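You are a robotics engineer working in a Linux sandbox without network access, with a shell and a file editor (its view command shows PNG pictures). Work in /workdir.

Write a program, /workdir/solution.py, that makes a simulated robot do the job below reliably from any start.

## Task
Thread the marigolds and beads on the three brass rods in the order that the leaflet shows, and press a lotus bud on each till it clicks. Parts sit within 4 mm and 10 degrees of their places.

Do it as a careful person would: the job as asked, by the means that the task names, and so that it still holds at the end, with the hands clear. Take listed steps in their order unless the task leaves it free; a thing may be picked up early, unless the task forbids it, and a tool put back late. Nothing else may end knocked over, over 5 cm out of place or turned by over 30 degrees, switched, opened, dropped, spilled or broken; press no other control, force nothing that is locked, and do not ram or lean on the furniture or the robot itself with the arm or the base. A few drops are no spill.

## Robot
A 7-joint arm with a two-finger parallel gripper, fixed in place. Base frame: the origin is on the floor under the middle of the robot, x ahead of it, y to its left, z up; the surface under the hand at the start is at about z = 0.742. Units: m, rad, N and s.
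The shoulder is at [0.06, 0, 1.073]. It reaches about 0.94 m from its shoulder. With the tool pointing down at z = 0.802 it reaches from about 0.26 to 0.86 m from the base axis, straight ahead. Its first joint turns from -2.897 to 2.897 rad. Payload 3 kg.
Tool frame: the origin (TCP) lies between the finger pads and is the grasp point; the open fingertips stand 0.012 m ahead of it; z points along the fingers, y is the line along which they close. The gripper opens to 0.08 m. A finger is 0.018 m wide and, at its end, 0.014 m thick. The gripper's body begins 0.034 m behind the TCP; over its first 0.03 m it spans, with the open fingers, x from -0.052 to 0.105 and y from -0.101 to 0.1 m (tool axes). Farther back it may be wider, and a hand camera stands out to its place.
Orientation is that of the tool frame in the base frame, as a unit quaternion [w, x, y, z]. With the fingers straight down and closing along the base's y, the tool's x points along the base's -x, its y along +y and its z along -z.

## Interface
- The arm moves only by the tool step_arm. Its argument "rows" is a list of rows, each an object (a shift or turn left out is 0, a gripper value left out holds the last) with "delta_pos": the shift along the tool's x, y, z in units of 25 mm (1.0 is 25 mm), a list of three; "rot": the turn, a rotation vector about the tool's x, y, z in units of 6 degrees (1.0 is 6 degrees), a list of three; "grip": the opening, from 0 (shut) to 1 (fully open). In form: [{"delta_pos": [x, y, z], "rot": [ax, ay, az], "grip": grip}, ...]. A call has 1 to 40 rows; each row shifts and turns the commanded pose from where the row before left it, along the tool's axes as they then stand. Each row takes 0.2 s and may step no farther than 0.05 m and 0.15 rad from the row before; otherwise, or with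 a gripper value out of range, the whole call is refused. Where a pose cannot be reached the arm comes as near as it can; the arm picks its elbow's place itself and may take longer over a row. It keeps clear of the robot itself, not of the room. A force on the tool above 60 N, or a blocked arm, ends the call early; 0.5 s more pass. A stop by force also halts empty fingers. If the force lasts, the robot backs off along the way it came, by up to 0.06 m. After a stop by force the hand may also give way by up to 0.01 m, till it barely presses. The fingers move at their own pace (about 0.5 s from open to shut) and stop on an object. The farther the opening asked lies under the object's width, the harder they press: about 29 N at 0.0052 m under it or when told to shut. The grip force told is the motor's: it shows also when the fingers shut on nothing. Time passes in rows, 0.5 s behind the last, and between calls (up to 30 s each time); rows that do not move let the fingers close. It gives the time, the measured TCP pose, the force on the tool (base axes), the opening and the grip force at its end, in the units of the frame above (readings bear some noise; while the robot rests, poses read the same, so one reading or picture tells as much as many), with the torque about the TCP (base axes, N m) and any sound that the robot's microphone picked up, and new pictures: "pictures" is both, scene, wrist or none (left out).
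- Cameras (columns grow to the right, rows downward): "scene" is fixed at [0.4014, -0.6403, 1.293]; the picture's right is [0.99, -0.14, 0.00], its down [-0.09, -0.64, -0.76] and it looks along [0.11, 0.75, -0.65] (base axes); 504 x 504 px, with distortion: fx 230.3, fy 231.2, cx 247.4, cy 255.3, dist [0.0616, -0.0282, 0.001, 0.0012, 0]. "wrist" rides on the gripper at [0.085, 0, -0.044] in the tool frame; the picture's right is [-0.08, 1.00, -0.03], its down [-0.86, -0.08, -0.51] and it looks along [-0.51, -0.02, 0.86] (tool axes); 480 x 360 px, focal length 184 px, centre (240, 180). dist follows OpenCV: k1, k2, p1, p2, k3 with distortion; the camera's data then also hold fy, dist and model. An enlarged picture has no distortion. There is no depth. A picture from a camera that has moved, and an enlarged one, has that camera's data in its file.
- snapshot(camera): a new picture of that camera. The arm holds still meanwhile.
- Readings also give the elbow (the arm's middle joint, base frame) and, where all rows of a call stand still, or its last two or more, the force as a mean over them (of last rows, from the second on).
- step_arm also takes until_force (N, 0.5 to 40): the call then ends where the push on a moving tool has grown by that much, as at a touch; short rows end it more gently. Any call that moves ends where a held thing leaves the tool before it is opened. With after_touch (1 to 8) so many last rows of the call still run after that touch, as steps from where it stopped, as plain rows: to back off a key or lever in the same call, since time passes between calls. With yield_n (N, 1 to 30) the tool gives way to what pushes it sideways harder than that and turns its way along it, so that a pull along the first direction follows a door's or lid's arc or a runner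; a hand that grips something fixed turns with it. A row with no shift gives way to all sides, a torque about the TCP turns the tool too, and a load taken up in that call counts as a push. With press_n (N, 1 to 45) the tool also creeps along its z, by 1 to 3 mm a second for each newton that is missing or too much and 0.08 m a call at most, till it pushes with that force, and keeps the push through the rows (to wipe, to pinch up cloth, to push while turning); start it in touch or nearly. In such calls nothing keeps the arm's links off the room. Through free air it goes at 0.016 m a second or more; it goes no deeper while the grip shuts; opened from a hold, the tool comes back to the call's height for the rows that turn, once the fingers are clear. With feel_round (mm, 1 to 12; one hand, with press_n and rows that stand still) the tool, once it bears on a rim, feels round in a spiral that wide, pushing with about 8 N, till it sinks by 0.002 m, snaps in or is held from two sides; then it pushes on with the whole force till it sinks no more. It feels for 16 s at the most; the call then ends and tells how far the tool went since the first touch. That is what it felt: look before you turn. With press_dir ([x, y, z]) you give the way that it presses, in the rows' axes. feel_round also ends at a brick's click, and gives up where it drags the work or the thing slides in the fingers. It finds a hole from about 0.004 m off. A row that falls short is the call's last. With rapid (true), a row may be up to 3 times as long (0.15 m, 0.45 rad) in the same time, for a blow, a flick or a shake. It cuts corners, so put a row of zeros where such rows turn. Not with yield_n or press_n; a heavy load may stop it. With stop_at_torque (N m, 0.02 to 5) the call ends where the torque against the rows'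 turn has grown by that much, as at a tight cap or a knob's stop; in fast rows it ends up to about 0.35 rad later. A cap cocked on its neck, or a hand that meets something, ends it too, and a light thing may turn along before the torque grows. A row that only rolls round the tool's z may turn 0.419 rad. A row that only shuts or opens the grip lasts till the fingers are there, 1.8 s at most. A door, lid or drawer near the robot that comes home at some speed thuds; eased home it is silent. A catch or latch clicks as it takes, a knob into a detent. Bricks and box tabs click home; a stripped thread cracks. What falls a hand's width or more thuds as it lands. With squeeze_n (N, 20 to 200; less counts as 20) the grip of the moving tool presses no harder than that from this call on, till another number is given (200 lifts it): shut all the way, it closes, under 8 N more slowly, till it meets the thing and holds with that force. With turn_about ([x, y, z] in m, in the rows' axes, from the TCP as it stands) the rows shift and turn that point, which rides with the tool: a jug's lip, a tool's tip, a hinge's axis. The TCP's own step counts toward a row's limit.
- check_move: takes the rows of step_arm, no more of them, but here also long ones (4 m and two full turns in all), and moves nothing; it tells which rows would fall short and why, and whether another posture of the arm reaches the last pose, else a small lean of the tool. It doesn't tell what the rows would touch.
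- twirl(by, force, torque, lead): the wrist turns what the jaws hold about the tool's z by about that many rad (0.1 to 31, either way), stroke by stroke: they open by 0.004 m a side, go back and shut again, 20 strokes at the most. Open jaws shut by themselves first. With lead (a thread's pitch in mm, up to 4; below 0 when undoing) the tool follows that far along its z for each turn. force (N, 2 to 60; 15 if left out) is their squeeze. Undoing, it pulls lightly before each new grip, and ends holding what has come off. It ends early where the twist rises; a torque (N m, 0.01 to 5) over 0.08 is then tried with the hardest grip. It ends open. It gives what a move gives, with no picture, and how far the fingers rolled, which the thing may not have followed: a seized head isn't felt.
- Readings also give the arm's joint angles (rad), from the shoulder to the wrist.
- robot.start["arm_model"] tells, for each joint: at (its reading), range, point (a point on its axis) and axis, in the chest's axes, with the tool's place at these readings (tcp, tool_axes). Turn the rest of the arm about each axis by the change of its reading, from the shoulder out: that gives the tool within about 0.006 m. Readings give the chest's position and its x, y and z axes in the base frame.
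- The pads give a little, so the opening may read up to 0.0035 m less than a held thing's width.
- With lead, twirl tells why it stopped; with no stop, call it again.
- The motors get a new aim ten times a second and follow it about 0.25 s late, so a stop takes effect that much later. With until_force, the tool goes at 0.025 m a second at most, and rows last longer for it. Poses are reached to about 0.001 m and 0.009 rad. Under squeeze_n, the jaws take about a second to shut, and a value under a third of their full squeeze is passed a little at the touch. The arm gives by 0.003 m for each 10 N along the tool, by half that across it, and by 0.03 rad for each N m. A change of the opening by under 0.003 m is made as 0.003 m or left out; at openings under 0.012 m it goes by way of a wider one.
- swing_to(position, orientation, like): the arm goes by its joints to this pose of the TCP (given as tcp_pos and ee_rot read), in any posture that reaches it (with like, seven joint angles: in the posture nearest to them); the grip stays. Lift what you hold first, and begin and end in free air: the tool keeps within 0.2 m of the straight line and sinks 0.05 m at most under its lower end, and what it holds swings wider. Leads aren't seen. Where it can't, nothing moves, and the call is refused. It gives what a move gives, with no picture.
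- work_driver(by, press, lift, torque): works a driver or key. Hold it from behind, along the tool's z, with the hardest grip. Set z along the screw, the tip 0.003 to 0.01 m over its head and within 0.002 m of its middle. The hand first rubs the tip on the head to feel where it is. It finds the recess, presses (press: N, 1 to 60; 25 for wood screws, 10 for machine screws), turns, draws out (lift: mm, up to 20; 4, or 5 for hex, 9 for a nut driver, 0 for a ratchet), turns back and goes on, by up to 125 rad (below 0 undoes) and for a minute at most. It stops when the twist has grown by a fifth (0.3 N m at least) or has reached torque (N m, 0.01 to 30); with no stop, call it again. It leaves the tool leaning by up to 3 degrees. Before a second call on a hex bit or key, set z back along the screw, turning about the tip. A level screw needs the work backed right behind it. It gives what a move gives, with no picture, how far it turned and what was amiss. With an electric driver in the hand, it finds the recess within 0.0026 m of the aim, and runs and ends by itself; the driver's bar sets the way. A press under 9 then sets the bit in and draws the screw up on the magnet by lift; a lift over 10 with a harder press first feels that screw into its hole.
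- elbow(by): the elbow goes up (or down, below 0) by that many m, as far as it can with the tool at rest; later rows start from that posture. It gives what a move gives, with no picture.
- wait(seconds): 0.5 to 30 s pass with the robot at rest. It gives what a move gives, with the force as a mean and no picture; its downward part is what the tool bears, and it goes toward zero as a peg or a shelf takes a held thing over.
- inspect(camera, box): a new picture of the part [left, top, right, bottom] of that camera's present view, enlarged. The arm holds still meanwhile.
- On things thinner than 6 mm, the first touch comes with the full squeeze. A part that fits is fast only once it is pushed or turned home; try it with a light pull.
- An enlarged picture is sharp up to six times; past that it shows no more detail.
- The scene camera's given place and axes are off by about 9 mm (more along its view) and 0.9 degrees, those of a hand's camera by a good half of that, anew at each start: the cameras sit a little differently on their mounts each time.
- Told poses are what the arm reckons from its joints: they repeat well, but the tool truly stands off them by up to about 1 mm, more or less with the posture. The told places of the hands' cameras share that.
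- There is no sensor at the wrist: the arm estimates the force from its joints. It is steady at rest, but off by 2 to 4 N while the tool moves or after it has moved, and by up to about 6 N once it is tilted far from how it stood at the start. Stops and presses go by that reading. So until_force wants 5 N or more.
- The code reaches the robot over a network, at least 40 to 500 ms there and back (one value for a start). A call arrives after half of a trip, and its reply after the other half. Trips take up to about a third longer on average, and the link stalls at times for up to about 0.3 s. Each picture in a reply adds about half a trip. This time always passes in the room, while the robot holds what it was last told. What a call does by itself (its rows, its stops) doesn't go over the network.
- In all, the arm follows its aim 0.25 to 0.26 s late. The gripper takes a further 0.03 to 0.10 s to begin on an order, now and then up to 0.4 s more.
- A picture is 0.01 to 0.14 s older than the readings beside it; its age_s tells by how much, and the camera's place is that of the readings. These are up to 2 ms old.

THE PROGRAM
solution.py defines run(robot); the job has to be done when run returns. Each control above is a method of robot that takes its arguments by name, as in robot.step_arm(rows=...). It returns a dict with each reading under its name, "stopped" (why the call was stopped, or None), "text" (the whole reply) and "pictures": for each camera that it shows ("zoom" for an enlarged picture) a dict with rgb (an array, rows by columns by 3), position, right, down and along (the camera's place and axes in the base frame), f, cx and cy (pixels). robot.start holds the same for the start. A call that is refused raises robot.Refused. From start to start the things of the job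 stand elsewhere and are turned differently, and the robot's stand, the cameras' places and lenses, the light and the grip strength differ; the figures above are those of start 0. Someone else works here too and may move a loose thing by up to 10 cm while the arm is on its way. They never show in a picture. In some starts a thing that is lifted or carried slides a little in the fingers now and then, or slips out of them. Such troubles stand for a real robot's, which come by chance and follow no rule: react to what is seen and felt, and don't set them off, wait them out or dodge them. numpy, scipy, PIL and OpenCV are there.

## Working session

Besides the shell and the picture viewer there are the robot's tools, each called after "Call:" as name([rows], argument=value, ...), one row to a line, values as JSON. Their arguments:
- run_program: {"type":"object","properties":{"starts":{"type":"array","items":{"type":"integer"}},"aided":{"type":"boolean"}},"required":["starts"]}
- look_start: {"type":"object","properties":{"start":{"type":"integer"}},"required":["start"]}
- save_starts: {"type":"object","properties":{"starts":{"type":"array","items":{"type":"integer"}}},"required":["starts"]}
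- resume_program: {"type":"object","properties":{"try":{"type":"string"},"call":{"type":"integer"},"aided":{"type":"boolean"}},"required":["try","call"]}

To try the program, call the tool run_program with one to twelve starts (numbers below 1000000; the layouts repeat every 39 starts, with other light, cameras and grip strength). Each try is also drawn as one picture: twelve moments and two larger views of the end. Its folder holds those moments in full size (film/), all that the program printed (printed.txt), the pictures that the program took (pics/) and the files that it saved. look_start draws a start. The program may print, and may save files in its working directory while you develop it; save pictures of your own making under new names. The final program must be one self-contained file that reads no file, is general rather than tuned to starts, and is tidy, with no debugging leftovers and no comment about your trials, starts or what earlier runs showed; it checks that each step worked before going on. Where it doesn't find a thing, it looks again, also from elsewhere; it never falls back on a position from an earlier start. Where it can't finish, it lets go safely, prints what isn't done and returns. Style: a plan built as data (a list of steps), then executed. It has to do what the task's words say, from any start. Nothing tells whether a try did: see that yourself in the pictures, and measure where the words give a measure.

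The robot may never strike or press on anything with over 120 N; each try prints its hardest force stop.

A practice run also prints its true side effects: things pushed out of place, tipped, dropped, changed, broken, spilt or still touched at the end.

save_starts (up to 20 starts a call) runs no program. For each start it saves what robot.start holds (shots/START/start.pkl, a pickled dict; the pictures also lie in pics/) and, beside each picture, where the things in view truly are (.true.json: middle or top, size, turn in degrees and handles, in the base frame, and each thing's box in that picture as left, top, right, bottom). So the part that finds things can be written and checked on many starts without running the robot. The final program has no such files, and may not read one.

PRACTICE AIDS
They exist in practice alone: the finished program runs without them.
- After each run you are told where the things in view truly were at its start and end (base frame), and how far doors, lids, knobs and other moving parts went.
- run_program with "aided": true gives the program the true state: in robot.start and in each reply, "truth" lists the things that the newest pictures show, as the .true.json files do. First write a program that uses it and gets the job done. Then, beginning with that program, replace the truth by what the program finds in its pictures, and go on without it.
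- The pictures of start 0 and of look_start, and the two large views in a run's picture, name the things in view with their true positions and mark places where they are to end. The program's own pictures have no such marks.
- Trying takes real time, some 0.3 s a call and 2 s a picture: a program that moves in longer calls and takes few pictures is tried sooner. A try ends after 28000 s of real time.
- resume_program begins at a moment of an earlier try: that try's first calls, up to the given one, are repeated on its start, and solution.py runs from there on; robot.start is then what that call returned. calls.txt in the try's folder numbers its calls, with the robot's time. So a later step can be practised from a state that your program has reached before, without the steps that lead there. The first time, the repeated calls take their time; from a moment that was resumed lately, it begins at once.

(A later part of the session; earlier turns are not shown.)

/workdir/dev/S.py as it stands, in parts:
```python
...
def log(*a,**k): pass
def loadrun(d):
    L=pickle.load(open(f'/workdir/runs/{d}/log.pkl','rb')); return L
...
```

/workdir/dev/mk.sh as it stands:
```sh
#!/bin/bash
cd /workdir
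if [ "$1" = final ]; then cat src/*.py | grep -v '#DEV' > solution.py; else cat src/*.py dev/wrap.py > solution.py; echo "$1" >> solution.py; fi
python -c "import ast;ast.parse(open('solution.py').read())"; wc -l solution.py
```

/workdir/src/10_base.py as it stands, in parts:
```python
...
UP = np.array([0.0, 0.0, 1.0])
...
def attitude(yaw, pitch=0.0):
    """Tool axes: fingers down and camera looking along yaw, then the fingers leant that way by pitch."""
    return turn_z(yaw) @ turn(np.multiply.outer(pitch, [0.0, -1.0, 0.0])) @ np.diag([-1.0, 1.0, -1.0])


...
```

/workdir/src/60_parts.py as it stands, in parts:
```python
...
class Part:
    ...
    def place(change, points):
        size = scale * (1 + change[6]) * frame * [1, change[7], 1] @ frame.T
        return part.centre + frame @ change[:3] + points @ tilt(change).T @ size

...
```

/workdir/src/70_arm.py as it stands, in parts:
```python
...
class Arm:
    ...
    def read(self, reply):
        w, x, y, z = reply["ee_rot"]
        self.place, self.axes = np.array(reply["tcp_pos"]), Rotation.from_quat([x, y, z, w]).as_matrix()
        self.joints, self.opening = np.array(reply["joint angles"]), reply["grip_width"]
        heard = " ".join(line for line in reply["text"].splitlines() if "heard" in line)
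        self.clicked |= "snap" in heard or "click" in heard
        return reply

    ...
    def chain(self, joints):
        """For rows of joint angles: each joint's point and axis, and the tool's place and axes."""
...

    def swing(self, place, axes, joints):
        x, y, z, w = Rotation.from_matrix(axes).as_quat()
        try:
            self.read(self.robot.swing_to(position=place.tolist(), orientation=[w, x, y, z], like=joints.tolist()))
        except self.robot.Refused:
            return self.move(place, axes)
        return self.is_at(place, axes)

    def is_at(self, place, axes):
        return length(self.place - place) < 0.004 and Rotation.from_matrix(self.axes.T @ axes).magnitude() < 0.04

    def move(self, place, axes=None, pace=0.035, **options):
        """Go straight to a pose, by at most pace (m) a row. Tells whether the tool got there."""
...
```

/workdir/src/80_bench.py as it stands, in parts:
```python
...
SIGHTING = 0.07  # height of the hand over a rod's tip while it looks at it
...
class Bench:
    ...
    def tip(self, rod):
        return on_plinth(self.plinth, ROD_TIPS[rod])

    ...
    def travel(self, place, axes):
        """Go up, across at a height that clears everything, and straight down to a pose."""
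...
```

```bash
cd /workdir && cat src/80_bench.py; cat dev/wrap.py
```

```text
# ---------------------------------------------------------------- what is known of the table

TRAVEL = 0.30  # height of the hand over the table on its way
HOVER = 0.05  # height of the hand over a grasp while it looks at the part
SIGHTING = 0.07  # height of the hand over a rod's tip while it looks at it
YAWS = np.radians(np.arange(0, 360, 10))
PITCHES = np.radians(np.arange(-140, 141, 10))
# Attitudes of the tool on an upright part: spin about it, pitch along it, and skew of the jaws.
COARSE_GRASPS = grid(YAWS, PITCHES, [0]).reshape(-1, 3)
FINE_GRASPS = np.radians(grid(np.arange(0, 360, 4), np.arange(-140, 141, 5), [-6, 0, 6]).reshape(-1, 3))


@dataclass
class Grasp:
    part: Part
    place: np.ndarray
    axes: np.ndarray
    opening: float
    cost: float
    upright: tuple = (0, 0, -1)  # the way, in the tool's frame, that is to point up at the rod


class Bench:
    """The plinth, the leaflet and the parts as last seen, and the ways of the arm among them."""

    def __init__(self, arm):
        self.arm = arm
        self.plinth = self.leaflet = None
        self.stacks = [[], [], []]
        self.loose = []
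        self.clutter = np.zeros((0, 4))

    @property
    def table(self):
        return ROUGH_TABLE if self.plinth is None else self.plinth[2]

    @property
    def scale(self):
        return self.plinth[4]

    def tip(self, rod):
        return on_plinth(self.plinth, ROD_TIPS[rod])

    def stack_top(self, rod, count=None):
        height = PLINTH[2] + sum(HEIGHT[SHAPE[kind]] for kind in self.stacks[rod][:count])
        return on_plinth(self.plinth, np.array([0, ROD_PLACES[rod], height]))

    def seated(self, kind, rod, count=None):
        """A part as it sits on a rod, over the first count parts there (all, if left out)."""
        return Part(kind, self.stack_top(rod, count) + UP * self.scale * HEIGHT[SHAPE[kind]] / 2, UP)

    def threaded(self):
        return [self.seated(kind, rod, k) for rod, stack in enumerate(self.stacks) for k, kind in enumerate(stack)]

    def part_spheres(self, part):
        spheres = {"marigold": np.c_[lathe([(0.007, 0)], 8), np.full(8, 0.018)],
                   "bead": np.c_[lathe([(0.0035, 0)], 6), np.full(6, 0.0085)],
                   "bud": np.array([[0, 0, -0.017, 0.011], [0, 0, -0.002, 0.015], [0, 0, 0.015, 0.011]])}[part.shape]
        return np.c_[part.centre + self.scale * spheres[:, :3] @ upright_to(part.axis).T, self.scale * spheres[:, 3]]

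    def obstacles(self, but_part=None, but_rod=None):
        """Spheres (x, y, z, radius) that fill out the things on the table."""
        shapes = [np.array([[*SHOULDER[:2], self.table + height, 0.1] for height in (0, 0.1, 0.2)])]

        def add(points, size):
            points = points.reshape(-1, 3)
            shapes.append(np.c_[points, np.full(len(points), size)])

        if self.leaflet is not None:
            add(on_sheet(self.leaflet, grid(np.linspace(-0.21, 0.21, 22), np.linspace(0, 0.297, 14))), 0.008)
        if self.plinth is not None:
            slab = grid(np.linspace(-0.035, 0.035, 6), np.linspace(-0.123, 0.123, 20), [0.015])
            add(on_plinth(self.plinth, slab), 0.009)
            for rod in {0, 1, 2} - {but_rod}:
                add(np.linspace(self.stack_top(rod), self.tip(rod), 18), 0.005)
            shapes += [self.part_spheres(part) for part in self.loose + self.threaded() if part is not but_part]
        return np.concatenate(shapes)

    def hidden(self, view):
        """Mask of the leaflet, the rods, the threaded parts and the fingers in a picture."""
        mask = cover(view, on_sheet(self.leaflet, grid(np.linspace(-0.215, 0.215, 5), np.linspace(0, 0.3, 5)).reshape(-1, 2)))
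        for rod in range(3):
            mask |= cover(view, self.tip(rod) + lathe([(0.005, 0.003), (0.005, -self.scale * (ROD_HEIGHTS[rod] - 0.02))]))
        for part in self.threaded():
            body = {"marigold": BLOOM, "bead": BEAD_BODY, "bud": np.r_[BUD_BODY, BUD_SOCKET]}[part.shape]
            mask |= cover(view, part.centre + 1.2 * self.scale * body)
        for box in hand_boxes(self.arm.opening)[:4]:
            mask |= cover(view, self.arm.place + block(*box) @ self.arm.axes.T)
        return mask

    def look(self, point, around):
        """Take an enlarged picture of the table there, and bring the list of loose parts up to date."""
        view = self.arm.zoom(point, around)
        hidden = self.hidden(view)
        found = [part for part in find_parts(view, self.plinth, hidden) if radius(part.centre) < 0.98]
        for part in found:
            part.eyes = (view.place,)
        for old in list(self.loose):
            same = [part for part in found if length((part.centre - old.centre)[:2]) < 0.018]
            for part in same:
                part.tried, part.eyes = old.tried, part.eyes + old.eyes * (part.kind == old.kind)
            in_sight = view.shows(old.centre, 0.04 * view.pixels_per_metre(old.centre))
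            if same or (in_sight and length(old.centre - point) < around
                        and not (hidden & cover(view, old.centre + BEAD_BODY)).any()):
                self.loose.remove(old)
        self.loose += found
        return view, found

    def travel(self, place, axes):
        """Go up, across at a height that clears everything, and straight down to a pose."""
        arm, spheres = self.arm, self.obstacles()
        for height in self.table + TRAVEL + np.arange(0, 0.16, 0.03):
            ends = np.array([arm.place, place])
            ends[:, 2] = np.maximum(ends[:, 2], height)
            joints, strain = arm.postures(ends, np.array([arm.axes, axes]))
            if np.isinf(strain[1]):
                return False
            _, _, places, tools = arm.chain(np.linspace(*joints, 40))
            if hand_clearance(places, tools, 0.08, spheres).min() > 0.035:
                break
        if not (arm.rise(height) and arm.swing(ends[1], axes, joints[1])):
            return False
        way_down = np.linspace(ends[1], place, 30)
        points, hinges, _, _ = arm.chain(arm.postures(way_down, np.tile(axes, (30, 1, 1)))[0])
        tight = ((hand_clearance(way_down, axes, arm.opening, spheres) < 0.008)
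                 | (link_clearance(points, hinges, spheres, self.table) < 0.02))
        if tight.any():
            log('TIGHT', tight.sum())  #DEV
            return arm.move(way_down[max(tight.argmax() - 2, 0)], axes) and arm.feel(place, axes)
        return place[2] > height - 0.002 or arm.move(place, axes)

    def rate(self, places, axes, opening, spheres):
        """The cost of working in each of some tool poses; inf where the arm can't or would touch."""
        near = spheres[length(spheres[:, :3] - places[0]) < 0.32]
        tall = spheres[spheres[:, 2] > self.table + 0.02]
        gaps = hand_clearance(places, axes, opening, near)
        costs = np.full(len(places), np.inf)
        free = np.flatnonzero(gaps > 0.0015)
        if len(free):
            joints, strain = self.arm.postures(places[free], axes[free])
            gaps = np.minimum(gaps[free], link_clearance(*self.arm.chain(joints)[:2], tall, self.table))
            costs[free] = np.where(gaps > 0.0015, strain + 10 * np.exp(-gaps / 0.005) + 2 * np.exp(-gaps / 0.02), np.inf)
        return costs

    def rate_sight(self, places, axes, point, spheres):
        """The cost, for each of some tool poses, of things that stand between the camera and a point."""
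        near = spheres[length(spheres[:, :2] - point[:2]) < 0.3]
        gaps = sight_clearance(places + axes @ self.arm.camera.place, point, np.r_[near, spheres[:1]])
        return 3 * np.clip(1.5 - gaps / 0.008, 0, 1)

    def opening_for(self, shape):
        return self.scale * WIDTH[shape] + 0.014

    def lowest_over(self, rod, shape):
        """Where the TCP ends when a part goes on a rod."""
        return self.tip(rod) + UP * (0.011 if shape == "bud" else -0.021)

    def rate_threading(self, rod, shape, axes):
        places = np.tile(self.lowest_over(rod, shape), (len(axes), 1))
        spheres = self.obstacles(but_rod=rod)
        others = spheres[length(spheres[:, :2] - self.tip(rod)[:2]) > 0.03]
        return (self.rate(places, axes, self.opening_for(shape), spheres)
                + self.rate_sight(self.tip(rod) + SIGHTING * UP, attitude(heading(axes)), self.tip(rod), others))

    def threading_costs(self, rod, shape):
        """For each pitch of the grasp, the cost of the easiest way to put the part on a rod."""
        axes = attitude(*grid(YAWS[::2], PITCHES).reshape(-1, 2).T)
        costs = self.rate_threading(rod, shape, axes).reshape(-1, len(PITCHES)).min(0)
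        return np.where(abs(PITCHES) < 1.75, np.minimum(costs + PITCHES ** 2, 1e3), 1e3)

    def half_height(self, part):
        upright = part.axis[2] ** 2
        return self.scale / 2 * (upright * HEIGHT[part.shape] + (1 - upright) * WIDTH[part.shape])

    def underside(self, part):
        return max(self.table, part.centre[2] - self.half_height(part))

    def best_grasp(self, part, axes, costs):
        """The cheapest of some tool attitudes for taking a part where it lies."""
        opening = self.opening_for(part.shape)
        floor, boxes = self.underside(part), hand_boxes(opening)
        lift = floor + np.maximum(0.002 + lowest(axes, boxes[:2]), 0.006 + lowest(axes, boxes[2:])) - part.centre[2]
        places = part.centre + np.maximum(lift, 0)[:, None] * (UP - 0.3 * axes[:, :, 2] * [1, 1, 0])
        costs = (costs + 2.5 * np.arccos(np.clip(-axes[:, 2, 2], -1, 1)) ** 2 + 30 * axes[:, 2, 1] ** 2
                 + 0.05 * abs(wrap(heading(axes) - heading(self.arm.axes))))
        costs += (np.maximum(lift - 0.004, 0) / 0.005) ** 2
        usable = np.flatnonzero((lift < 0.0108) & (costs < 20))
        if not len(usable):
            return Grasp(part, part.centre, axes[0], opening, np.inf)
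        places, axes, costs = places[usable], axes[usable], costs[usable]
        spheres = self.obstacles(but_part=part)
        costs += self.rate(places, axes, opening, spheres) + self.rate_sight(places + HOVER * UP, axes, part.centre, spheres)
        for failed in part.tried:
            costs += 1 + 4 * np.exp(-((axes - failed) ** 2).sum((1, 2)))
        clutter = self.clutter[self.clutter[:, 2] + self.clutter[:, 3] > floor + 0.004]
        costs += 5 * np.exp(-np.maximum(hand_clearance(places, axes, opening, clutter), 0) / 0.003)
        best = costs.argmin()
        return Grasp(part, places[best], axes[best], opening, costs[best])

    def grasp_to_thread(self, part, threading):
        """A grasp across the part's axis, given what each pitch will cost at the rod."""
        grasps = []
        for angles in (COARSE_GRASPS, FINE_GRASPS):
            spin, pitch, skew = angles.T
            axes = attitude(spin + azimuth(part.centre), pitch) @ turn(np.outer(skew, [1, 0, 0]))
            costs = np.interp(pitch, PITCHES, threading) + 10 * abs(skew)
            for end in [part.axis] if part.kind == "bud" or part.axis[2] > 0.9 else [part.axis, -part.axis]:
                grasps.append(self.best_grasp(part, upright_to(end) @ axes, costs))
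                grasps[-1].upright = end @ grasps[-1].axes
            best = min(grasps, key=lambda grasp: grasp.cost)
            if best.cost < 5:
                break
        return best

    def grasp_to_shift(self, part):
        """A grasp that will do to take the part elsewhere on the table."""
        return self.grasp_to_thread(part, np.zeros(len(PITCHES)))

    def free_spots(self, view):
        """Places with bare table all round that a picture shows, the handiest first."""
        cell = 0.01
        points = grid(np.arange(-0.2, 0.8, cell), np.arange(-0.8, 0.8, cell), [self.table])[:, :, 0]
        rgb = view.colour_of(points)
        usual = np.median(brightness(rgb)[view.shows(points) & (length(points - self.plinth[:3]) < 0.25)])
        bare = view.shows(points) & (length(contrast(rgb)[..., :2]) < 0.06) & (abs(brightness(rgb) - usual) < 0.3)
        bare &= (points - self.plinth[:3]) @ turn_z(azimuth(self.plinth))[:, 0] > -0.26
        room = ndimage.distance_transform_edt(ndimage.binary_closing(bare)) * cell
        keep = (room > 0.045) & (radius(points) > 0.32) & (radius(points) < 0.68)
        spots, things = points[keep], self.obstacles()
        apart = (length(spots[:, None, :2] - things[:, :2]) - things[:, 3]).min(1, initial=1)
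        merit = np.minimum(room[keep], 0.08) + np.minimum(apart, 0.13) - 0.1 * abs(radius(spots) - 0.5)
        return [spots[k] for k in np.argsort(-merit) if apart[k] > 0.05]




import pickle as _pk, traceback as _tb
np.set_printoptions(precision=3, suppress=True, linewidth=200, legacy='1.25')
_L=[]; _T=[]; _S={'truth':[], 'clock':0, 'all':[]}
def log(*a, ask=None):
    s=' '.join(str(x.round(4 if abs(x).max()<1.2 else 1).tolist()) if isinstance(x,np.ndarray) and x.size else str(x) for x in a)
    if ask is not None:
        c=[t for t in _S['truth'] if ask.shape in t['name'] and 'board' not in t['name'] and 'leaf' not in t['name']]
        if c:
            t=min(c,key=lambda t:length(ask.centre-t['centre'])); s+=' ERR %s tilt %s'%(((ask.centre-t['centre'])*1000).round(1).tolist(),t['tilt'])
    _T.append('%d %.0fs %s'%(len(_L),_S['clock'],s))
class _Spy:
    def __init__(s,r): s.r=r; s.start=r.start; s.Refused=r.Refused
    def __getattr__(s,n):
        def f(**k):
            try: o=getattr(s.r,n)(**k)
            except s.r.Refused as e: log('REFUSED',n,e); raise
            e={a:b for a,b in o.items() if a not in('pictures','text')}
            e['pictures']={c:dict(p,rgb=cv2.imencode('.png',np.asarray(p['rgb']))[1]) for c,p in (o.get('pictures') or {}).items()}
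            _L.append((n,k,e)); _S['clock']=o.get('clock',_S['clock'])
            if e['pictures']: _S['truth']=o.get('truth',[])
            h=[l for l in o['text'].split('\n') if 'heard' in l]
            if o.get('stopped') or h: log('!',n,(o.get('stopped') or '')[:110],h)
            return o
        return f
def hook(job,plan):
    _S['job']=job; b=job.bench; job.survey()
    _S['survey']=dict(plinth=b.plinth.copy(),leaflet=b.leaflet,loose=[(p.kind,p.centre,p.axis) for p in b.loose],mount=job.arm.mount,white=job.arm.white,order=job.order)
    return PLAN(plan)
PLAN=lambda p:p
_run=run
def run(robot):
    try: _run(_Spy(robot))
    except Exception: print(_tb.format_exc()[-700:]); log('CRASH',_tb.format_exc())
    finally:
        st={a:b for a,b in robot.start.items() if a!='pictures'}
        _pk.dump(dict(calls=_L,start=st,survey=_S.get('survey')),open('log.pkl','wb')); open('log.txt','w').write('\n'.join(_T)+'\n')
```

```bash
cd /workdir && cat src/90_job.py
```

```text
# ---------------------------------------------------------------- the job

AWKWARD = 9.0  # cost of a grasp above which the part is first put somewhere handier
PROBES = np.array([[0, 0], [1, 0], [-1, 0], [0, 1], [0, -1], [0, 0], [2, 0], [-2, 0]]) * 0.0024


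class Job:
    """The steps that a plan is made of."""

    def __init__(self, robot):
        self.robot = robot
        self.arm = Arm(robot)
        self.bench = Bench(self.arm)
        self.order = None
        self.held = None  # the part in the hand, in the tool's frame
        self.taken_from = None  # the tool's pose when it was picked up

    # ---- getting to know the table

    def view_from(self, place, yaw, pitch):
        self.bench.travel(place, attitude(yaw, pitch))
        return self.arm.snapshot()

    def spot_plinth(self):
        """Roughly where the plinth stands (x, y, yaw)."""
        arm, home = self.arm, azimuth(self.arm.place)
        scene = View(self.robot.snapshot(camera="scene")["pictures"]["scene"])
        scene.white = scene.table_white(arm.place)
        for aside in (0, -0.6, 0.6):
            view = self.view_from(polar(home + aside, 0.45, 1.18), home + aside, -0.12)
            if aside == 0 and self.bench.plinth is None:
                view.white = arm.white["wrist"] = view.table_white(arm.place)
                arm.white["zoom"] = arm.zoom(polar(home, 0.5, ROUGH_TABLE), 0.4).table_white(arm.place)
            spot, match = locate_plinth([scene, view], polar(home + aside, 0.5, ROUGH_TABLE), 0.65)
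            if match > 0.4:
                return spot
        raise GiveUp("the plinth is nowhere to be seen")

    def measure_plinth(self):
        """Find the plinth, and measure it and the camera's mount from all round. Gives the pictures."""
        arm, bench = self.arm, self.bench
        for _ in range(3):
            spot = self.spot_plinth()
            way, reach = azimuth(spot), radius(spot)
            views, zooms = [], []
            for aside, nearer, height, yaw, pitch in ((0.3, 0.08, 0.38, 0, -0.1), (0, 0.03, 0.30, -0.9, 0),
                                                      (0, 0.07, 0.31, 0, 0.3), (0, 0.05, 0.30, 0, -0.3),
                                                      (0, 0.03, 0.30, 0.9, 0), (-0.3, 0.08, 0.38, 0, -0.1)):
                views.append(self.view_from(polar(way + aside, reach - nearer, ROUGH_TABLE + height), way + yaw, pitch))
                spot, _ = locate_plinth(views, np.append(spot[:2], ROUGH_TABLE), 0.06)
                pose = np.array([spot[0], spot[1], ROUGH_TABLE, spot[2], 1])
                if not aside:
                    zooms += [(arm.zoom(on_plinth(pose, ROD_TIPS[rod]), 0.035), rod) for rod in range(3)]
            mount = find_mount(views)
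            for view in views + [view for view, _ in zooms]:
                view.remount(mount)
            pose, _ = fit_outlines([(view, SLAB) for view in views], on_plinth, pose,
                                   np.array([0.02, 0.02, 0.02, 0.1, 0.1]), (0.015, 0.006, 0.003))
            tips = [(view, rod, *sight_tip(view, on_plinth(pose, ROD_TIPS[rod]), pose[4], 0.02, 0.012)) for view, rod in zooms]
            tips = [tip[:3] for tip in tips if tip[3] > 0.7]
            if len(tips) >= 8:
                pose, mount, misses = fit_rods(tips, pose, mount)
                log('plinth', pose, mount * 1000, misses * 1000)  #DEV
                if np.sum(misses < 0.0008) >= 8:
                    bench.plinth, arm.mount = pose, mount
                    return views
        raise GiveUp("the rods could not be measured")

    def read_leaflet(self, views):
        arm, bench = self.arm, self.bench
        for aside, back in ((0, 0.12), (0.06, 0.16), (-0.06, 0.10), (0, 0.2)):
            bench.leaflet, seen = find_leaflet(views, bench.plinth)
            picture, yaw = on_sheet(bench.leaflet, FINISHED_PICTURE), bench.leaflet[3]
            place = picture + turn_z(yaw) @ [-back, aside, 0]
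            place = polar(azimuth(place), min(radius(place), 0.72), bench.table + TRAVEL + 0.02)
            views = views + [self.view_from(place, yaw, 0.1)]
            self.order = read_order(arm.zoom(picture, 0.075), bench.leaflet)
            log('leaflet', bench.leaflet, seen, self.order)  #DEV
            if self.order:
                return
        raise GiveUp("the leaflet could not be read")

    def missing(self):
        """The kinds that are still needed and of which too few usable ones have been seen."""
        needed = Counter(kind for stack in self.order for kind in stack + ["bud"])
        return needed - Counter(part.kind for part in self.bench.loose + self.bench.threaded() if len(part.tried) < 3)

    def survey(self):
        """Look over the table, from ever more places, till every part is accounted for."""
        bench = self.bench
        stops = [(aside, 0.52, 0, -0.15, (0.40, 0.62, 0.80)) for aside in (0.8, 0.4, 0, -0.4, -0.8)]
        stops += [(aside, 0.70, np.pi, -0.45, (0.62, 0.82)) for aside in (-0.9, -0.55, -0.18, 0.18, 0.55, 0.9)]
        stops += [(aside, 0.45, 0, -0.25, (0.30, 0.56, 0.78)) for aside in (1.2, 0.6, 0.2, -0.2, -0.6, -1.2)]
        for aside, reach, yaw, pitch, targets in stops:
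            way = azimuth(bench.plinth) + aside
            if self.missing() and bench.travel(polar(way, reach, bench.table + 0.38), attitude(way + yaw, pitch)):
                for target in targets:
                    bench.look(polar(way, target, bench.table), 0.16)
                if not self.missing():
                    self.confirm()
        log('survey', dict(self.missing()), len(bench.loose))  #DEV

    def confirm(self):
        """Take a second look, from above, at the parts that have been seen from one place only."""
        bench = self.bench
        for part in sorted(bench.loose, key=lambda part: length(part.centre - self.arm.place)):
            if part in bench.loose and not part.confirmed:
                self.look_down(part.centre, azimuth(part.centre))
                log('confirm', part.kind, part.centre, part not in bench.loose)  #DEV
                bench.loose = [other for other in bench.loose if other is not part]

    def look_down(self, point, yaw):
        """Look at the table around a point from a place with a clear view. Gives the picture and the parts in it."""
        bench, way = self.bench, azimuth(point)
        place = polar(way, np.clip(radius(point), 0.32, 0.73), bench.table + TRAVEL)
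        axes = attitude(np.append(yaw, way + np.radians([0, 90, -80, 180])), -0.15)
        spheres = bench.obstacles()
        hindered = bench.rate_sight(place, axes, point, spheres[spheres[:, 2] > point[2] + 0.03])
        for choice in np.argsort(hindered, kind="stable"):
            if bench.travel(place, axes[choice]):
                break
        return bench.look(point, 0.14)

    def follow_plinth(self):
        """See from above where the plinth stands now."""
        bench = self.bench
        for aside in (0, 0.25, -0.25):
            old, way = bench.plinth, azimuth(bench.plinth)
            view = self.view_from(polar(way + aside, radius(old) - 0.08, bench.table + 0.33), way - aside, 0.1)
            spot, match = locate_plinth([view], old[:3], 0.15)
            guess = np.array([spot[0], spot[1], bench.table, wrap(2 * spot[2], 2 * old[3]) / 2, bench.scale])
            bench.plinth, _ = fit_outlines([(view, SLAB)], on_plinth, guess, np.array([0.01, 0.01, 1e-6, 0.1, 1e-6]),
                                           (0.012, 0.005, 0.003))
            tips = {rod: self.sight_rod(rod, 0.008) for rod in range(3) if "bud" not in bench.stacks[rod]}
            shifts = [tip - bench.tip(rod) for rod, tip in tips.items() if tip is not None]
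            log('follow', match, bench.plinth, tips)  #DEV
            if shifts:
                bench.plinth[:3] += np.mean(shifts, axis=0)
                return
            bench.plinth = old
        raise GiveUp("the plinth has moved and was not found again")

    def sight_rod(self, rod, span):
        """Where the tip of a rod is, if it is seen within span of where it was."""
        bench, needed = self.bench, 0.66
        tip = bench.tip(rod)
        view = self.arm.zoom(tip, 0.02)
        bare = (tip[2] - bench.stack_top(rod)[2]) / bench.scale
        if bare < 0.02 and bench.stacks[rod][-1] != "bead":
            eyelet, score = sight_eyelet(view, bench.stack_top(rod), bench.scale, span)
            log('eyelet', round(score, 2), (eyelet - bench.stack_top(rod)) * 1000)  #DEV
            if score > 0.5:
                tip, span, needed = np.append(eyelet[:2], tip[2]), 0.001, 0.0
        pixel, score = sight_tip(view, tip, bench.scale, min(0.02, bare - 0.002), span)
        log('tip', rod, round(score, 2), (view.at_height(pixel, tip[2]) - bench.tip(rod)) * 1000)  #DEV
        return view.at_height(pixel, tip[2]) if score > needed else None

    # ---- taking parts

    def holds(self):
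        """Whether the part is still between the fingers."""
        if self.held and not 0.5 < self.arm.opening / (self.bench.scale * WIDTH[self.held.shape]) < 1.8:
            log('LOST', self.held.kind, self.arm.place)  #DEV
            self.held = None
            self.arm.jaws(0.04)
        return self.held is not None

    def held_in_room(self):
        arm, held = self.arm, self.held
        return Part(held.kind, arm.place + arm.axes @ held.centre, arm.axes @ held.axis)

    def remeasure(self, part, views, shift, tilt, reaches):
        """Correct a loose part's pose from pictures. Tells whether they show it."""
        measured, seen = measure_part(views, part, self.bench.scale, np.append(shift, [tilt] * 3), reaches)
        log('measure', part.kind, reaches[0], round(seen, 2), measured.centre, measured.axis, ask=measured)  #DEV
        if seen > 0.3:
            part.centre, part.axis = measured.centre, UP if measured.axis[2] > 0.985 else measured.axis
        return seen > 0.3

    def find_again(self, part, yaw):
        """The part as it lies now, or None if it has gone from its place."""
        bench = self.bench
        view, found = self.look_down(part.centre, yaw)
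        bench.loose = [other for other in bench.loose if other is not part]
        found = [other for other in found if other.kind == part.kind and length(other.centre - part.centre) < 0.04]
        if not found:
            log('GONE')  #DEV
            return None
        part = min(found, key=lambda other: length(other.centre - part.centre))
        floor = bench.table + BOARD * lies_on_board(view, part, bench.table)
        part.centre = view.at_height(view.project(part.centre), floor + bench.half_height(part))
        self.remeasure(part, [view], [0.004, 0.004, 0.0001], 0.05, (0.005, 0.002))
        bench.clutter = find_clutter(view, part.centre, bench.table)
        return part

    def close_in(self, grasp):
        """Bring the open fingers round a part, measuring it twice on the way. Tells whether they got there."""
        arm, part = self.arm, grasp.part
        offset, around = grasp.place - part.centre, WIDTH[part.shape] / 2 + 0.018
        arm.jaws(grasp.opening)
        if not self.bench.travel(grasp.place + HOVER * UP, grasp.axes):
            return False
        views = [arm.zoom(part.centre, around)]
        if not self.remeasure(part, views, [0.002, 0.002, 0.002], 0.05, (0.007, 0.003, 0.0012)):
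            return False
        arm.move(part.centre + offset + UP * (HOVER - 0.015), grasp.axes, pace=0.01)
        arm.feel(part.centre + offset + UP * 0.008, grasp.axes)
        views.append(arm.zoom(part.centre, around))
        if not self.remeasure(part, views, [0.003] * 3, 0.03, (0.004, 0.002, 0.001)):
            return False
        arm.feel(part.centre + offset, grasp.axes)
        log('closed in', (arm.place - part.centre - offset) * 1000)  #DEV
        return length(arm.place - part.centre - offset) < 0.003

    def take(self, part, plan_grasp):
        """Look at a part again, and pick it up. Tells whether it is in the hand."""
        arm, bench = self.arm, self.bench
        part = self.find_again(part, heading(plan_grasp(part).axes))
        if part is None:
            return False
        grasp = plan_grasp(part)
        log('grasp', round(grasp.cost, 1), np.degrees([wrap(heading(grasp.axes) - azimuth(grasp.place), .8), np.arcsin(-grasp.axes[2, 0])]).round(), round(radius(part.centre), 3))  #DEV
        part.tried += (grasp.axes,)
        if np.isinf(grasp.cost) or not self.close_in(grasp):
            return False
        axis = part.axis @ arm.axes
        axis = axis if part.kind == "bud" or axis @ grasp.upright >= 0 else -axis
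        self.held = Part(part.kind, (part.centre - arm.place) @ arm.axes * [1, 0, 1], axis)
        self.taken_from = arm.place, arm.axes
        arm.jaws(0, squeeze_n=200 if part.kind == "bud" else 20)
        arm.move(arm.place + HOVER * UP, pace=0.017)
        log('lifted', arm.opening, self.held.centre * 1000, self.held.axis)  #DEV
        if self.holds():
            bench.loose.remove(part)
        return self.holds()

    def let_go(self):
        arm = self.arm
        if self.held:
            arm.jaws(max(self.bench.opening_for(self.held.shape), arm.opening + 0.012))
        self.held = None
        arm.move(arm.place + UP * 0.08, pace=0.02)

    def put_down(self, place, axes):
        """Set the held part down with the tool in a pose. Tells whether the hand is empty."""
        if self.bench.travel(place + 0.025 * UP, axes):
            self.arm.feel(place - 0.001 * UP, axes)
            if self.holds():
                self.bench.loose.append(self.held_in_room())
            self.let_go()
        return not self.holds()

    def shift(self, part):
        """Take a part to free table, where it is easier to get at."""
        bench = self.bench
        log('SHIFT', part.kind, part.centre)  #DEV
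        if not self.take(part, bench.grasp_to_shift):
            return
        place, carried = self.taken_from
        lying = Part(part.kind, place + carried @ self.held.centre, carried @ self.held.axis)
        axes = turn_z(YAWS) @ carried
        for aside in (0, 0.6, -0.6):
            way = azimuth(bench.plinth) + aside
            for spot in bench.free_spots(self.view_from(polar(way, 0.48, bench.table + 0.38), way, -0.3))[:60:20]:
                places = np.tile(spot + UP * (place[2] - bench.underside(lying)), (len(axes), 1))
                across = (turn_z(YAWS - azimuth(spot)) @ lying.axis)[:, 1]
                costs = bench.rate(places, axes, 0.07, bench.obstacles()) + 3 * across
                if not self.holds() or (np.isfinite(costs.min()) and self.put_down(places[0], axes[costs.argmin()])):
                    return
        if not self.put_down(place, carried):
            raise GiveUp("there is no free place on the table")

    def make_room(self):
        """While the rods are bare, fetch out the parts that the finished spires would shut in."""
        bench = self.bench
        threading = {shape: bench.threading_costs(1, shape) for shape in HEIGHT}
        loose, stacks = bench.loose, bench.stacks
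        bench.loose, bench.stacks = [], [stack + ["bud"] for stack in self.order]
        later = [(part.centre, bench.grasp_to_thread(part, threading[part.shape]).cost) for part in loose]
        bench.loose, bench.stacks = loose, stacks
        log('later', np.round([cost for _, cost in later], 1))  #DEV
        for centre, cost in later:
            for part in [part for part in bench.loose if cost > AWKWARD and length(part.centre - centre) < 0.015]:
                if bench.grasp_to_shift(part).cost < cost - 2:
                    self.shift(part)

    def fetch(self, kind, rod):
        """Pick up a part of a kind in a way that suits a rod."""
        bench = self.bench
        for _ in range(10):
            if kind in self.missing():
                self.survey()
            parts = [part for part in bench.loose if part.kind == kind]
            if not parts:
                break
            threading = bench.threading_costs(rod, SHAPE[kind])
            grasp = min((bench.grasp_to_thread(part, threading) for part in parts), key=lambda grasp: grasp.cost)
            if np.isfinite(grasp.cost):
                if self.take(grasp.part, lambda part: bench.grasp_to_thread(part, threading)):
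                    return
                continue
            nearby = sorted(bench.loose, key=lambda other: min(length(other.centre - part.centre) for part in parts))
            movable = [other for other in nearby[:len(parts) + 2] if np.isfinite(bench.grasp_to_shift(other).cost)
                       and min(length(other.centre - part.centre) for part in parts) < 0.1]
            self.shift(movable[0] if movable else grasp.part)
        raise GiveUp(f"no {kind} part could be picked up")

    # ---- putting parts on

    def approach(self, rod):
        """Bring the held part upright just over a rod's tip. Tells whether it is still in the hand."""
        arm, bench, held = self.arm, self.bench, self.held
        options = turn_z(YAWS) @ upright_to(held.axis).T
        avoided = 0.05 * abs(wrap(heading(options) - heading(arm.axes)))
        for _ in range(5):
            costs = bench.rate_threading(rod, held.shape, options) + avoided
            axes = options[costs.argmin()]
            log('thread', round(costs.min(), 1), np.degrees(wrap(heading(axes) - bench.plinth[3])).round())  #DEV
            if np.isinf(costs.min()):
                return False
            there = bench.travel(bench.tip(rod) + SIGHTING * UP, attitude(heading(axes)))
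            if not self.holds():
                return False
            tip = self.sight_rod(rod, 0.005) if there else None
            if tip is None:
                avoided = avoided + 3 * (abs(wrap(YAWS - YAWS[costs.argmin()])) < 0.6)
                self.follow_plinth()
                continue
            bench.plinth[:3] += tip - bench.tip(rod)
            over = tip + UP * (bench.scale * HEIGHT[held.shape] / 2 + 0.018) - axes @ held.centre
            if axes[2, 2] > -0.9:
                bench.travel(over, axes)
            return self.holds() and arm.move(over, axes, pace=0.015)
        return False

    def see_in_hand(self):
        """Correct the held part's pose, in case it has slid. Tells whether it is still in the hand."""
        arm, scale = self.arm, self.bench.scale
        if not self.holds():
            return False
        part = self.held_in_room()
        ahead = unit(np.cross(arm.axes[:, 1], UP))
        frame = np.c_[ahead, arm.axes[:, 1], np.cross(ahead, arm.axes[:, 1])]
        squash = min(arm.opening / (scale * WIDTH["marigold"]), 1) if part.shape == "marigold" else 1
        view = arm.zoom(part.centre, max(WIDTH[part.shape], HEIGHT[part.shape]) / 2 + 0.014)
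        part, seen = measure_part([view], part, scale, [0.001, 0.0007, 0.004, 0.02, 0.02, 0.001], (0.008, 0.003, 0.0012), frame, squash)
        now = Part(part.kind, (part.centre - arm.place) @ arm.axes, part.axis @ arm.axes)
        log('in hand', round(seen, 2), (now.centre - self.held.centre) * 1000, now.axis - self.held.axis, ask=part)  #DEV
        if seen > 0.3:
            self.held = now
        return True

    def engage(self, rod):
        """Lower the held part over the rod's tip, probing around if it lands on the tip. Tells whether it went on."""
        arm, bench = self.arm, self.bench
        for probe in PROBES:
            if not self.see_in_hand():
                return False
            held = self.held
            upright = arm.axes @ held.axis
            axes = arm.axes if upright[2] > 0.9993 else upright_to(upright).T @ arm.axes
            tip = bench.tip(rod) + np.c_[np.cross(axes[:, 1], UP), axes[:, 1]] @ probe
            mouth = tip - axes @ (held.centre - bench.scale * HEIGHT[held.shape] / 2 * held.axis)
            depth = 0.009 if held.kind == "bud" else min(mouth[2] - bench.lowest_over(rod, held.shape)[2],
                                                         tip[2] - bench.stack_top(rod)[2] - 0.003)
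            arm.move(mouth + 0.008 * UP, axes, pace=0.006)
            arm.move(mouth + 0.004 * UP, axes, pace=0.004)
            if not self.holds():
                return False
            arm.feel(mouth - depth * UP, axes)
            log('engage', probe * 1000, (arm.place - mouth) * 1000, round(depth * 1000, 1), arm.opening)  #DEV
            if mouth[2] - arm.place[2] > min(0.012, depth - 0.0025):
                return True
            arm.move(arm.place + UP * (mouth[2] + 0.018 - arm.place[2]), axes)
        return False

    def sits_on(self, kind, rod):
        """Whether a part of this kind is seen on top of the rod's stack; if not from here, then from elsewhere."""
        bench = self.bench
        part, way = bench.seated(kind, rod), azimuth(bench.plinth)
        for yaw in (None, way + 0.6, way - 0.6):
            if yaw is not None and bench.travel(bench.tip(rod) + (SIGHTING + 0.02) * UP, attitude(yaw)):
                log('LOOK AGAIN')  #DEV
            if shows_part(self.arm.zoom(part.centre, 0.04), part, bench.scale):
                return True
        return False

    def bring(self, kind, rod):
        """Fetch a part and lower it over a rod's tip. Tells whether it may have gone on."""
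        arm, bench = self.arm, self.bench
        self.fetch(kind, rod)
        if self.approach(rod) and self.engage(rod):
            return True
        if not self.holds():
            return length((arm.place - bench.tip(rod))[:2]) < 0.015
        if not self.put_down(*self.taken_from):
            raise GiveUp(f"a {kind} part could be neither put on nor put back")
        return False

    def thread(self, kind, rod):
        """Thread one marigold or bead."""
        for _ in range(6):
            if self.bring(kind, rod):
                self.let_go()
                if self.sits_on(kind, rod):
                    return self.bench.stacks[rod].append(kind)
        raise GiveUp(f"a {kind} part would not go on")

    def press(self, forces):
        """Push the held bud down ever harder, till it clicks."""
        arm = self.arm
        start, axes = arm.place, arm.axes
        for force in forces:
            if not arm.clicked and self.holds():
                arm.move(start - UP * (0.005 + force / 2000), axes, pace=0.002, until_force=force)
                log('press', force, arm.clicked, (arm.place - start) * 1000)  #DEV

    def cap(self, rod):
        """Put a bud on a rod and press it till it clicks."""
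        arm, bench = self.arm, self.bench
        for _ in range(6):
            arm.clicked = False
            if not self.bring("bud", rod):
                continue
            self.press((14, 22, 30))
            self.let_go()
            if not self.sits_on("bud", rod):
                continue
            if arm.clicked:
                return bench.stacks[rod].append("bud")
            break
        raise GiveUp("a bud would not click home")

    def stand_clear(self):
        """Set down what is still in the hand, and lift the hand away."""
        if self.holds() and not self.put_down(*self.taken_from):
            self.arm.feel(np.append(self.arm.place[:2], self.bench.table + 0.02))
            self.let_go()
        self.arm.rise(self.bench.table + TRAVEL + 0.05)


def make_plan(order):
    """The steps of the leaflet: layer by layer across the rods, then the buds."""
    plan = [("survey",), ("make_room",)]
    for layer in range(max(map(len, order))):
        plan += [("thread", stack[layer], rod) for rod, stack in enumerate(order) if layer < len(stack)]
    return plan + [("cap", rod) for rod in (0, 2, 1)]


def run(robot):
    job = Job(robot)
    plan = [("the whole job",)]
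    try:
        job.read_leaflet(job.measure_plinth())
        plan = make_plan(job.order)
        plan = hook(job, plan)  #DEV
        while plan:
            step, *details = plan[0]
            log('STEP', plan[0])  #DEV
            getattr(job, step)(*details)
            plan.pop(0)
        print("All three spires are threaded and capped.")
    except (GiveUp, robot.Refused) as reason:
        print(f"Stopped: {reason}. Not done: {plan}")
    job.stand_clear()
```

```bash
cd /workdir && python - <<'E'
import re
p='src/90_job.py'; s=open(p).read()
s=s.replace("""            if yaw is not None and bench.travel(bench.tip(rod) + (SIGHTING + 0.02) * UP, attitude(yaw)):
                log('LOOK AGAIN')  #DEV
""","""            if yaw is not None:
                bench.travel(bench.tip(rod) + (SIGHTING + 0.02) * UP, attitude(yaw))
                log('LOOK AGAIN')  #DEV
""")
open(p,'w').write(s)
E
dev/mk.sh; cat dev/S.py; cat dev/v.py; ls; grep -B3 -A3 REFUSED runs/014_*/log.txt | cut -c1-260
```

```text
1587 solution.py
import glob,pickle,json,sys,time
from PIL import Image
for _f in sorted(glob.glob('/workdir/src/*.py')): exec(compile(open(_f).read(),_f,'exec'))
np.set_printoptions(precision=4,suppress=True,linewidth=160)
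SET=(0,1,2,3,4,6,11,14,17,19,21,26)
def q2R(q): return Rotation.from_quat([q[1],q[2],q[3],q[0]]).as_matrix()
def load(s): return pickle.load(open(f'/workdir/runs/008_start{s}/D.pkl','rb'))
def sheet(ims,n,out='view/a.png',sz=None):
    ims=[np.clip(i*255,0,255).astype(np.uint8) if i.dtype!=np.uint8 else i for i in ims]
    ims=[np.dstack([i]*3) if i.ndim==2 else i for i in ims]
    if sz: ims=[cv2.resize(i,sz,interpolation=cv2.INTER_AREA) for i in ims]
    H=max(i.shape[0] for i in ims);W=max(i.shape[1] for i in ims)
    ims=[np.pad(i,((0,H-i.shape[0]),(0,W-i.shape[1]),(0,0))) for i in ims]
    while len(ims)%n: ims.append(ims[0]*0)
    Image.fromarray(np.vstack([np.hstack(ims[i:i+n]) for i in range(0,len(ims),n)])).save('/workdir/'+out)
def topview(b,txt='',size=480,half=.4,hand=None):
    im=np.full((size,size,3),255,np.uint8); a=azimuth(b.plinth[:3]); c=polar(a,radius(b.plinth[:3])+.1,0); k=size/2/half
    def uv(p):
        q=(p-c)@turn_z(a); return (int(size/2-q[1]*k),int(size/2-q[0]*k))
    for r in(.7,.8,.88): cv2.circle(im,uv(SHOULDER),int(r*k),(200,200,200))
    for s in sorted(b.obstacles().tolist(),key=lambda s:s[2]):
        h=int(np.clip((s[2]-b.table)/.25*255,0,255)); cv2.circle(im,uv(np.array(s[:3])),max(1,int(s[3]*k)),(h,150,255-h),-1)
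    for p in b.loose:
        cv2.putText(im,p.kind[:3],uv(p.centre),0,.4,(0,0,0)); cv2.line(im,uv(p.centre),uv(p.centre-.04*p.axis),(0,160,0),2)
    if hand:
        for bx in hand_boxes(hand[2]): cv2.polylines(im,[cv2.convexHull(np.array([uv(q) for q in hand[0]+block(*bx)@hand[1].T]))],True,(255,0,0))
    cv2.putText(im,txt,(5,20),0,.7,(0,0,0)); return im
def bench_from_truth(s,T=None,leaf=None):
    class R: pass
    r=R(); r.start=pickle.load(open(f'/workdir/shots/{s%39}/start.pkl','rb')); pl=T[0]
    b=Bench(Arm(r)); b.plinth=np.array([*pl['centre'][:2],pl['foot_top_z'][0],np.radians(pl['yaw']+90),pl['size'][0]/.26]); b.leaflet=leaf
    for t in T:
        k={'silk marigold':'orange','gilt bead':'bead','lotus bud':'bud'}.get(t['name'])
        if k: b.loose.append(Part(k,np.array(t['centre']),UP if t['tilt']<45 else -turn_z(np.radians(t['yaw']))[:,0]))
    return b
def log(*a,**k): pass
def loadrun(d):
    L=pickle.load(open(f'/workdir/runs/{d}/log.pkl','rb')); return L
def pic(L,i):
    n,k,e=L['calls'][i]; name,p=next(iter(e['pictures'].items())); p=dict(p,rgb=cv2.imdecode(p['rgb'],1))
    j=i
    while j>=0 and 'ee_rot' not in L['calls'][j][2]: j-=1
    o=L['calls'][j][2] if j>=0 else L['start']; S=L['survey'] or dict(mount=np.zeros(6),white={})
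    v=View(p,q2R(o['ee_rot']),S['mount'],S['white'].get(name,np.ones(3))); v.o=o; v.truth=e.get('truth'); return v
def draw(v,part,scale,c=(0,255,255),im=None,reach=None):
    im=v.raw.copy() if im is None else im
    axes=upright_to(part.axis); place=lambda p:part.centre+scale*p@axes.T
    for piece in pieces_of(part.kind,unit(v.place-part.centre)@axes):
        _,px,_=outline(v,piece,place)
        for p in px: cv2.circle(im,tuple((p*8-4).astype(int)),10,c,-1,cv2.LINE_AA,3)
        if reach:
            e=find_edges(v,piece,place,reach)
            if e is not None:
                for p,w in zip(e[1],e[3]):
                    if w>0: cv2.circle(im,tuple((p*8-4).astype(int)),10,(0,0,255),-1,cv2.LINE_AA,3)
    return im
def truthpart(v,near,kind):
    t=min([t for t in v.truth if SHAPE[kind] in t['name']],key=lambda t:length(np.subtract(t['centre'],near)))
    return Part(kind,np.array(t['centre']),UP),t
def truescale(L): return L['start']['truth'][0]['size'][0]/.26
def bench_of(s):
    class R: pass
    r=R(); r.start=pickle.load(open(f'/workdir/shots/{s%39}/start.pkl','rb')); S=pickle.load(open(f'/workdir/dev/survey/{s%39}.pkl','rb'))
    b=Bench(Arm(r)); b.plinth=S['plinth']; b.leaflet=S['leaflet']; b.loose=[Part(*p) for p in S['loose']]; b.order=S['order']; return b
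from S import *
# usage: v.py run call[:kind]...
L=loadrun(sys.argv[1]); s=L['survey']['plinth'][4] if L['survey'] else 1; ims=[]
for a in sys.argv[2:]:
    i,*k=a.split(':'); v=pic(L,int(i)-1); im=v.raw.copy()
    if k:
        c=[t for t in v.truth if SHAPE[k[0]] in t['name']]
        t=min(c,key=lambda t:length(v.project(np.array(t['centre']))-v.size/2)); im=draw(v,Part(k[0],np.array(t['centre']),UP),s,reach=.002)
    im=cv2.resize(im,(400,300),interpolation=cv2.INTER_AREA); cv2.putText(im,i,(5,20),0,.7,(0,255,255),2); ims.append(im)
sheet(ims,min(len(ims),4 if len(ims)>9 or len(ims) in(4,7,8) else 3))
dev
pics
runs
shots
solution.py
src
start0
view
runs/014_start14/log.txt-202 230s closed in [0.1988, 0.7551, -0.3776]
runs/014_start14/log.txt-204 233s lifted 0.0224 [-3.8, 0.0, 7.9] [0.602, 0.0034, -0.7985]
runs/014_start14/log.txt-204 233s thread 0.7 -73.0
runs/014_start14/log.txt:205 235s REFUSED swing_to it found no way there; nothing moved
runs/014_start14/log.txt-209 244s tip 0 0.96 [-1.1708, -0.1813, 0.0]
runs/014_start14/log.txt-210 244s tip 1 0.97 [-0.9648, -0.0301, 0.0]
runs/014_start14/log.txt-211 244s tip 2 0.96 [-1.3, -0.3, 0.0]
--
runs/014_start21/log.txt-285 427s closed in [-0.0423, 0.6656, 0.4619]
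runs/014_start21/log.txt-287 430s lifted 0.0429 [-0.5945, 0.0, 0.0537] [0.7104, -0.0033, -0.7038]
runs/014_start21/log.txt-287 430s thread 0.8 -88.0
runs/014_start21/log.txt:288 433s REFUSED swing_to it found no way there; nothing moved
runs/014_start21/log.txt-292 442s eyelet 0.82 [0.3066, 0.4032, 0.0]
runs/014_start21/log.txt-292 442s tip 0 0.85 [-0.5639, 0.0142, 0.0]
runs/014_start21/log.txt-293 442s tip 1 0.75 [-0.7612, -0.3116, 0.0]
```

View /workdir/start0/pics/000_scene.png

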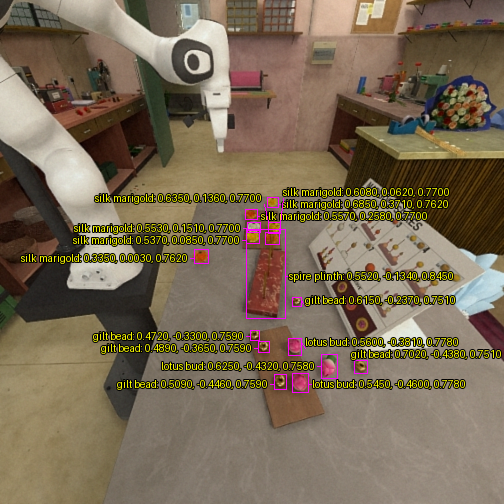

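```bash
cd /workdir/dev; python - <<'E'
from S import *
for d,n in(('014_start14',205),('014_start21',288)):
    L=loadrun(d)
    for i in range(n-3,n+3):
        nm,k,e=L['calls'][i]
        print(i,nm,{a:(np.round(b,3) if a!='rows' else len(b)) for a,b in k.items() if a not in('camera',)},np.round(e.get('tcp_pos',[0]),3),np.round(e.get('joint angles',[0]),2),e.get('stopped'))
print(np.array(L['start']['arm_model']['range']))
E
```

```text
202 step_arm {'rows': 1, 'squeeze_n': np.int64(20)} [0.936 0.024 0.762] [ 0.06  1.45 -0.06  0.7  -0.44  0.43 -2.4 ] None
203 step_arm {'rows': 3} [0.936 0.024 0.812] [ 0.06  1.28 -0.06  0.89 -0.46  0.41 -2.38] None
204 step_arm {'rows': 7} [0.934 0.022 1.047] [ 0.04  0.88  0.02  1.01 -0.39  0.67 -2.55] None
205 step_arm {'rows': 22} [0.768 0.151 1.047] [-0.78  1.44  1.77  1.57 -1.53  1.46 -3.64] None
206 swing_to {'position': array([0.559, 0.274, 1.076]), 'orientation': array([ 0.048, -0.248,  0.967,  0.012]), 'like': array([ 0.502,  0.009, -0.   ,  2.072,  0.   ,  0.957, -0.   ])} [0.56  0.274 1.076] [ 0.38  0.01  0.13  2.07 -0.    0.96  0.  ] None
207 snapshot {} [0] [0] None
285 step_arm {'rows': 1, 'squeeze_n': np.int64(20)} [0.754 0.545 0.755] [ 0.63  1.51  0.06  0.72 -0.12  0.12 -3.09] None
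286 step_arm {'rows': 3} [0.755 0.544 0.805] [ 0.65  1.32  0.03  0.96 -0.05  0.08 -3.12] None
287 step_arm {'rows': 7} [0.755 0.544 1.037] [ 0.62  0.86  0.06  1.17 -0.07  0.32 -3.11] None
288 step_arm {'rows': 16} [0.691 0.238 1.036] [-0.75  1.63  1.88  1.75 -1.54  1.53 -3.65] None
289 swing_to {'position': array([0.527, 0.075, 1.067]), 'orientation': array([ 0.05 , -0.079,  0.996,  0.004]), 'like': array([ 0.158, -0.268, -0.   ,  2.402, -0.   ,  0.907, -0.   ])} [0.527 0.075 1.067] [ 0.16 -0.26  0.    2.4   0.    0.91 -0.01] None
290 snapshot {} [0] [0] None
[[-2.8623  2.8623]
 [-1.7279  1.7279]
 [-2.8623  2.8623]
 [ 0.1047  3.0369]
 [-2.8623  2.8623]
 [-0.576   3.1241]
 [-3.6477  2.0769]]
```

```bash
cd /workdir && python - <<'E'
p='src/70_arm.py'; s=open(p).read()
s=s.replace('''    def swing(self, place, axes, joints):
        x, y, z, w = Rotation.from_matrix(axes).as_quat()
        try:
            self.read(self.robot.swing_to(position=place.tolist(), orientation=[w, x, y, z], like=joints.tolist()))
        except self.robot.Refused:
            return self.move(place, axes)
        return self.is_at(place, axes)
''','''    def swing(self, place, axes, joints, splits=2):
        """Go by the joints to a pose, in shorter legs if that is refused. Tells whether the tool got there."""
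        x, y, z, w = Rotation.from_matrix(axes).as_quat()
        try:
            self.read(self.robot.swing_to(position=place.tolist(), orientation=[w, x, y, z], like=joints.tolist()))
        except self.robot.Refused:
            halfway = (self.joints + joints) / 2
            _, _, (spot,), (tool,) = self.chain(halfway[None])
            spot[2] = max(spot[2], min(self.place[2], place[2]))
            return splits > 0 and self.swing(spot, tool, halfway, splits - 1) and self.swing(place, axes, joints, splits - 1)
        return self.is_at(place, axes)
''')
open(p,'w').write(s)
E
dev/mk.sh
```

```text
1591 solution.py
```

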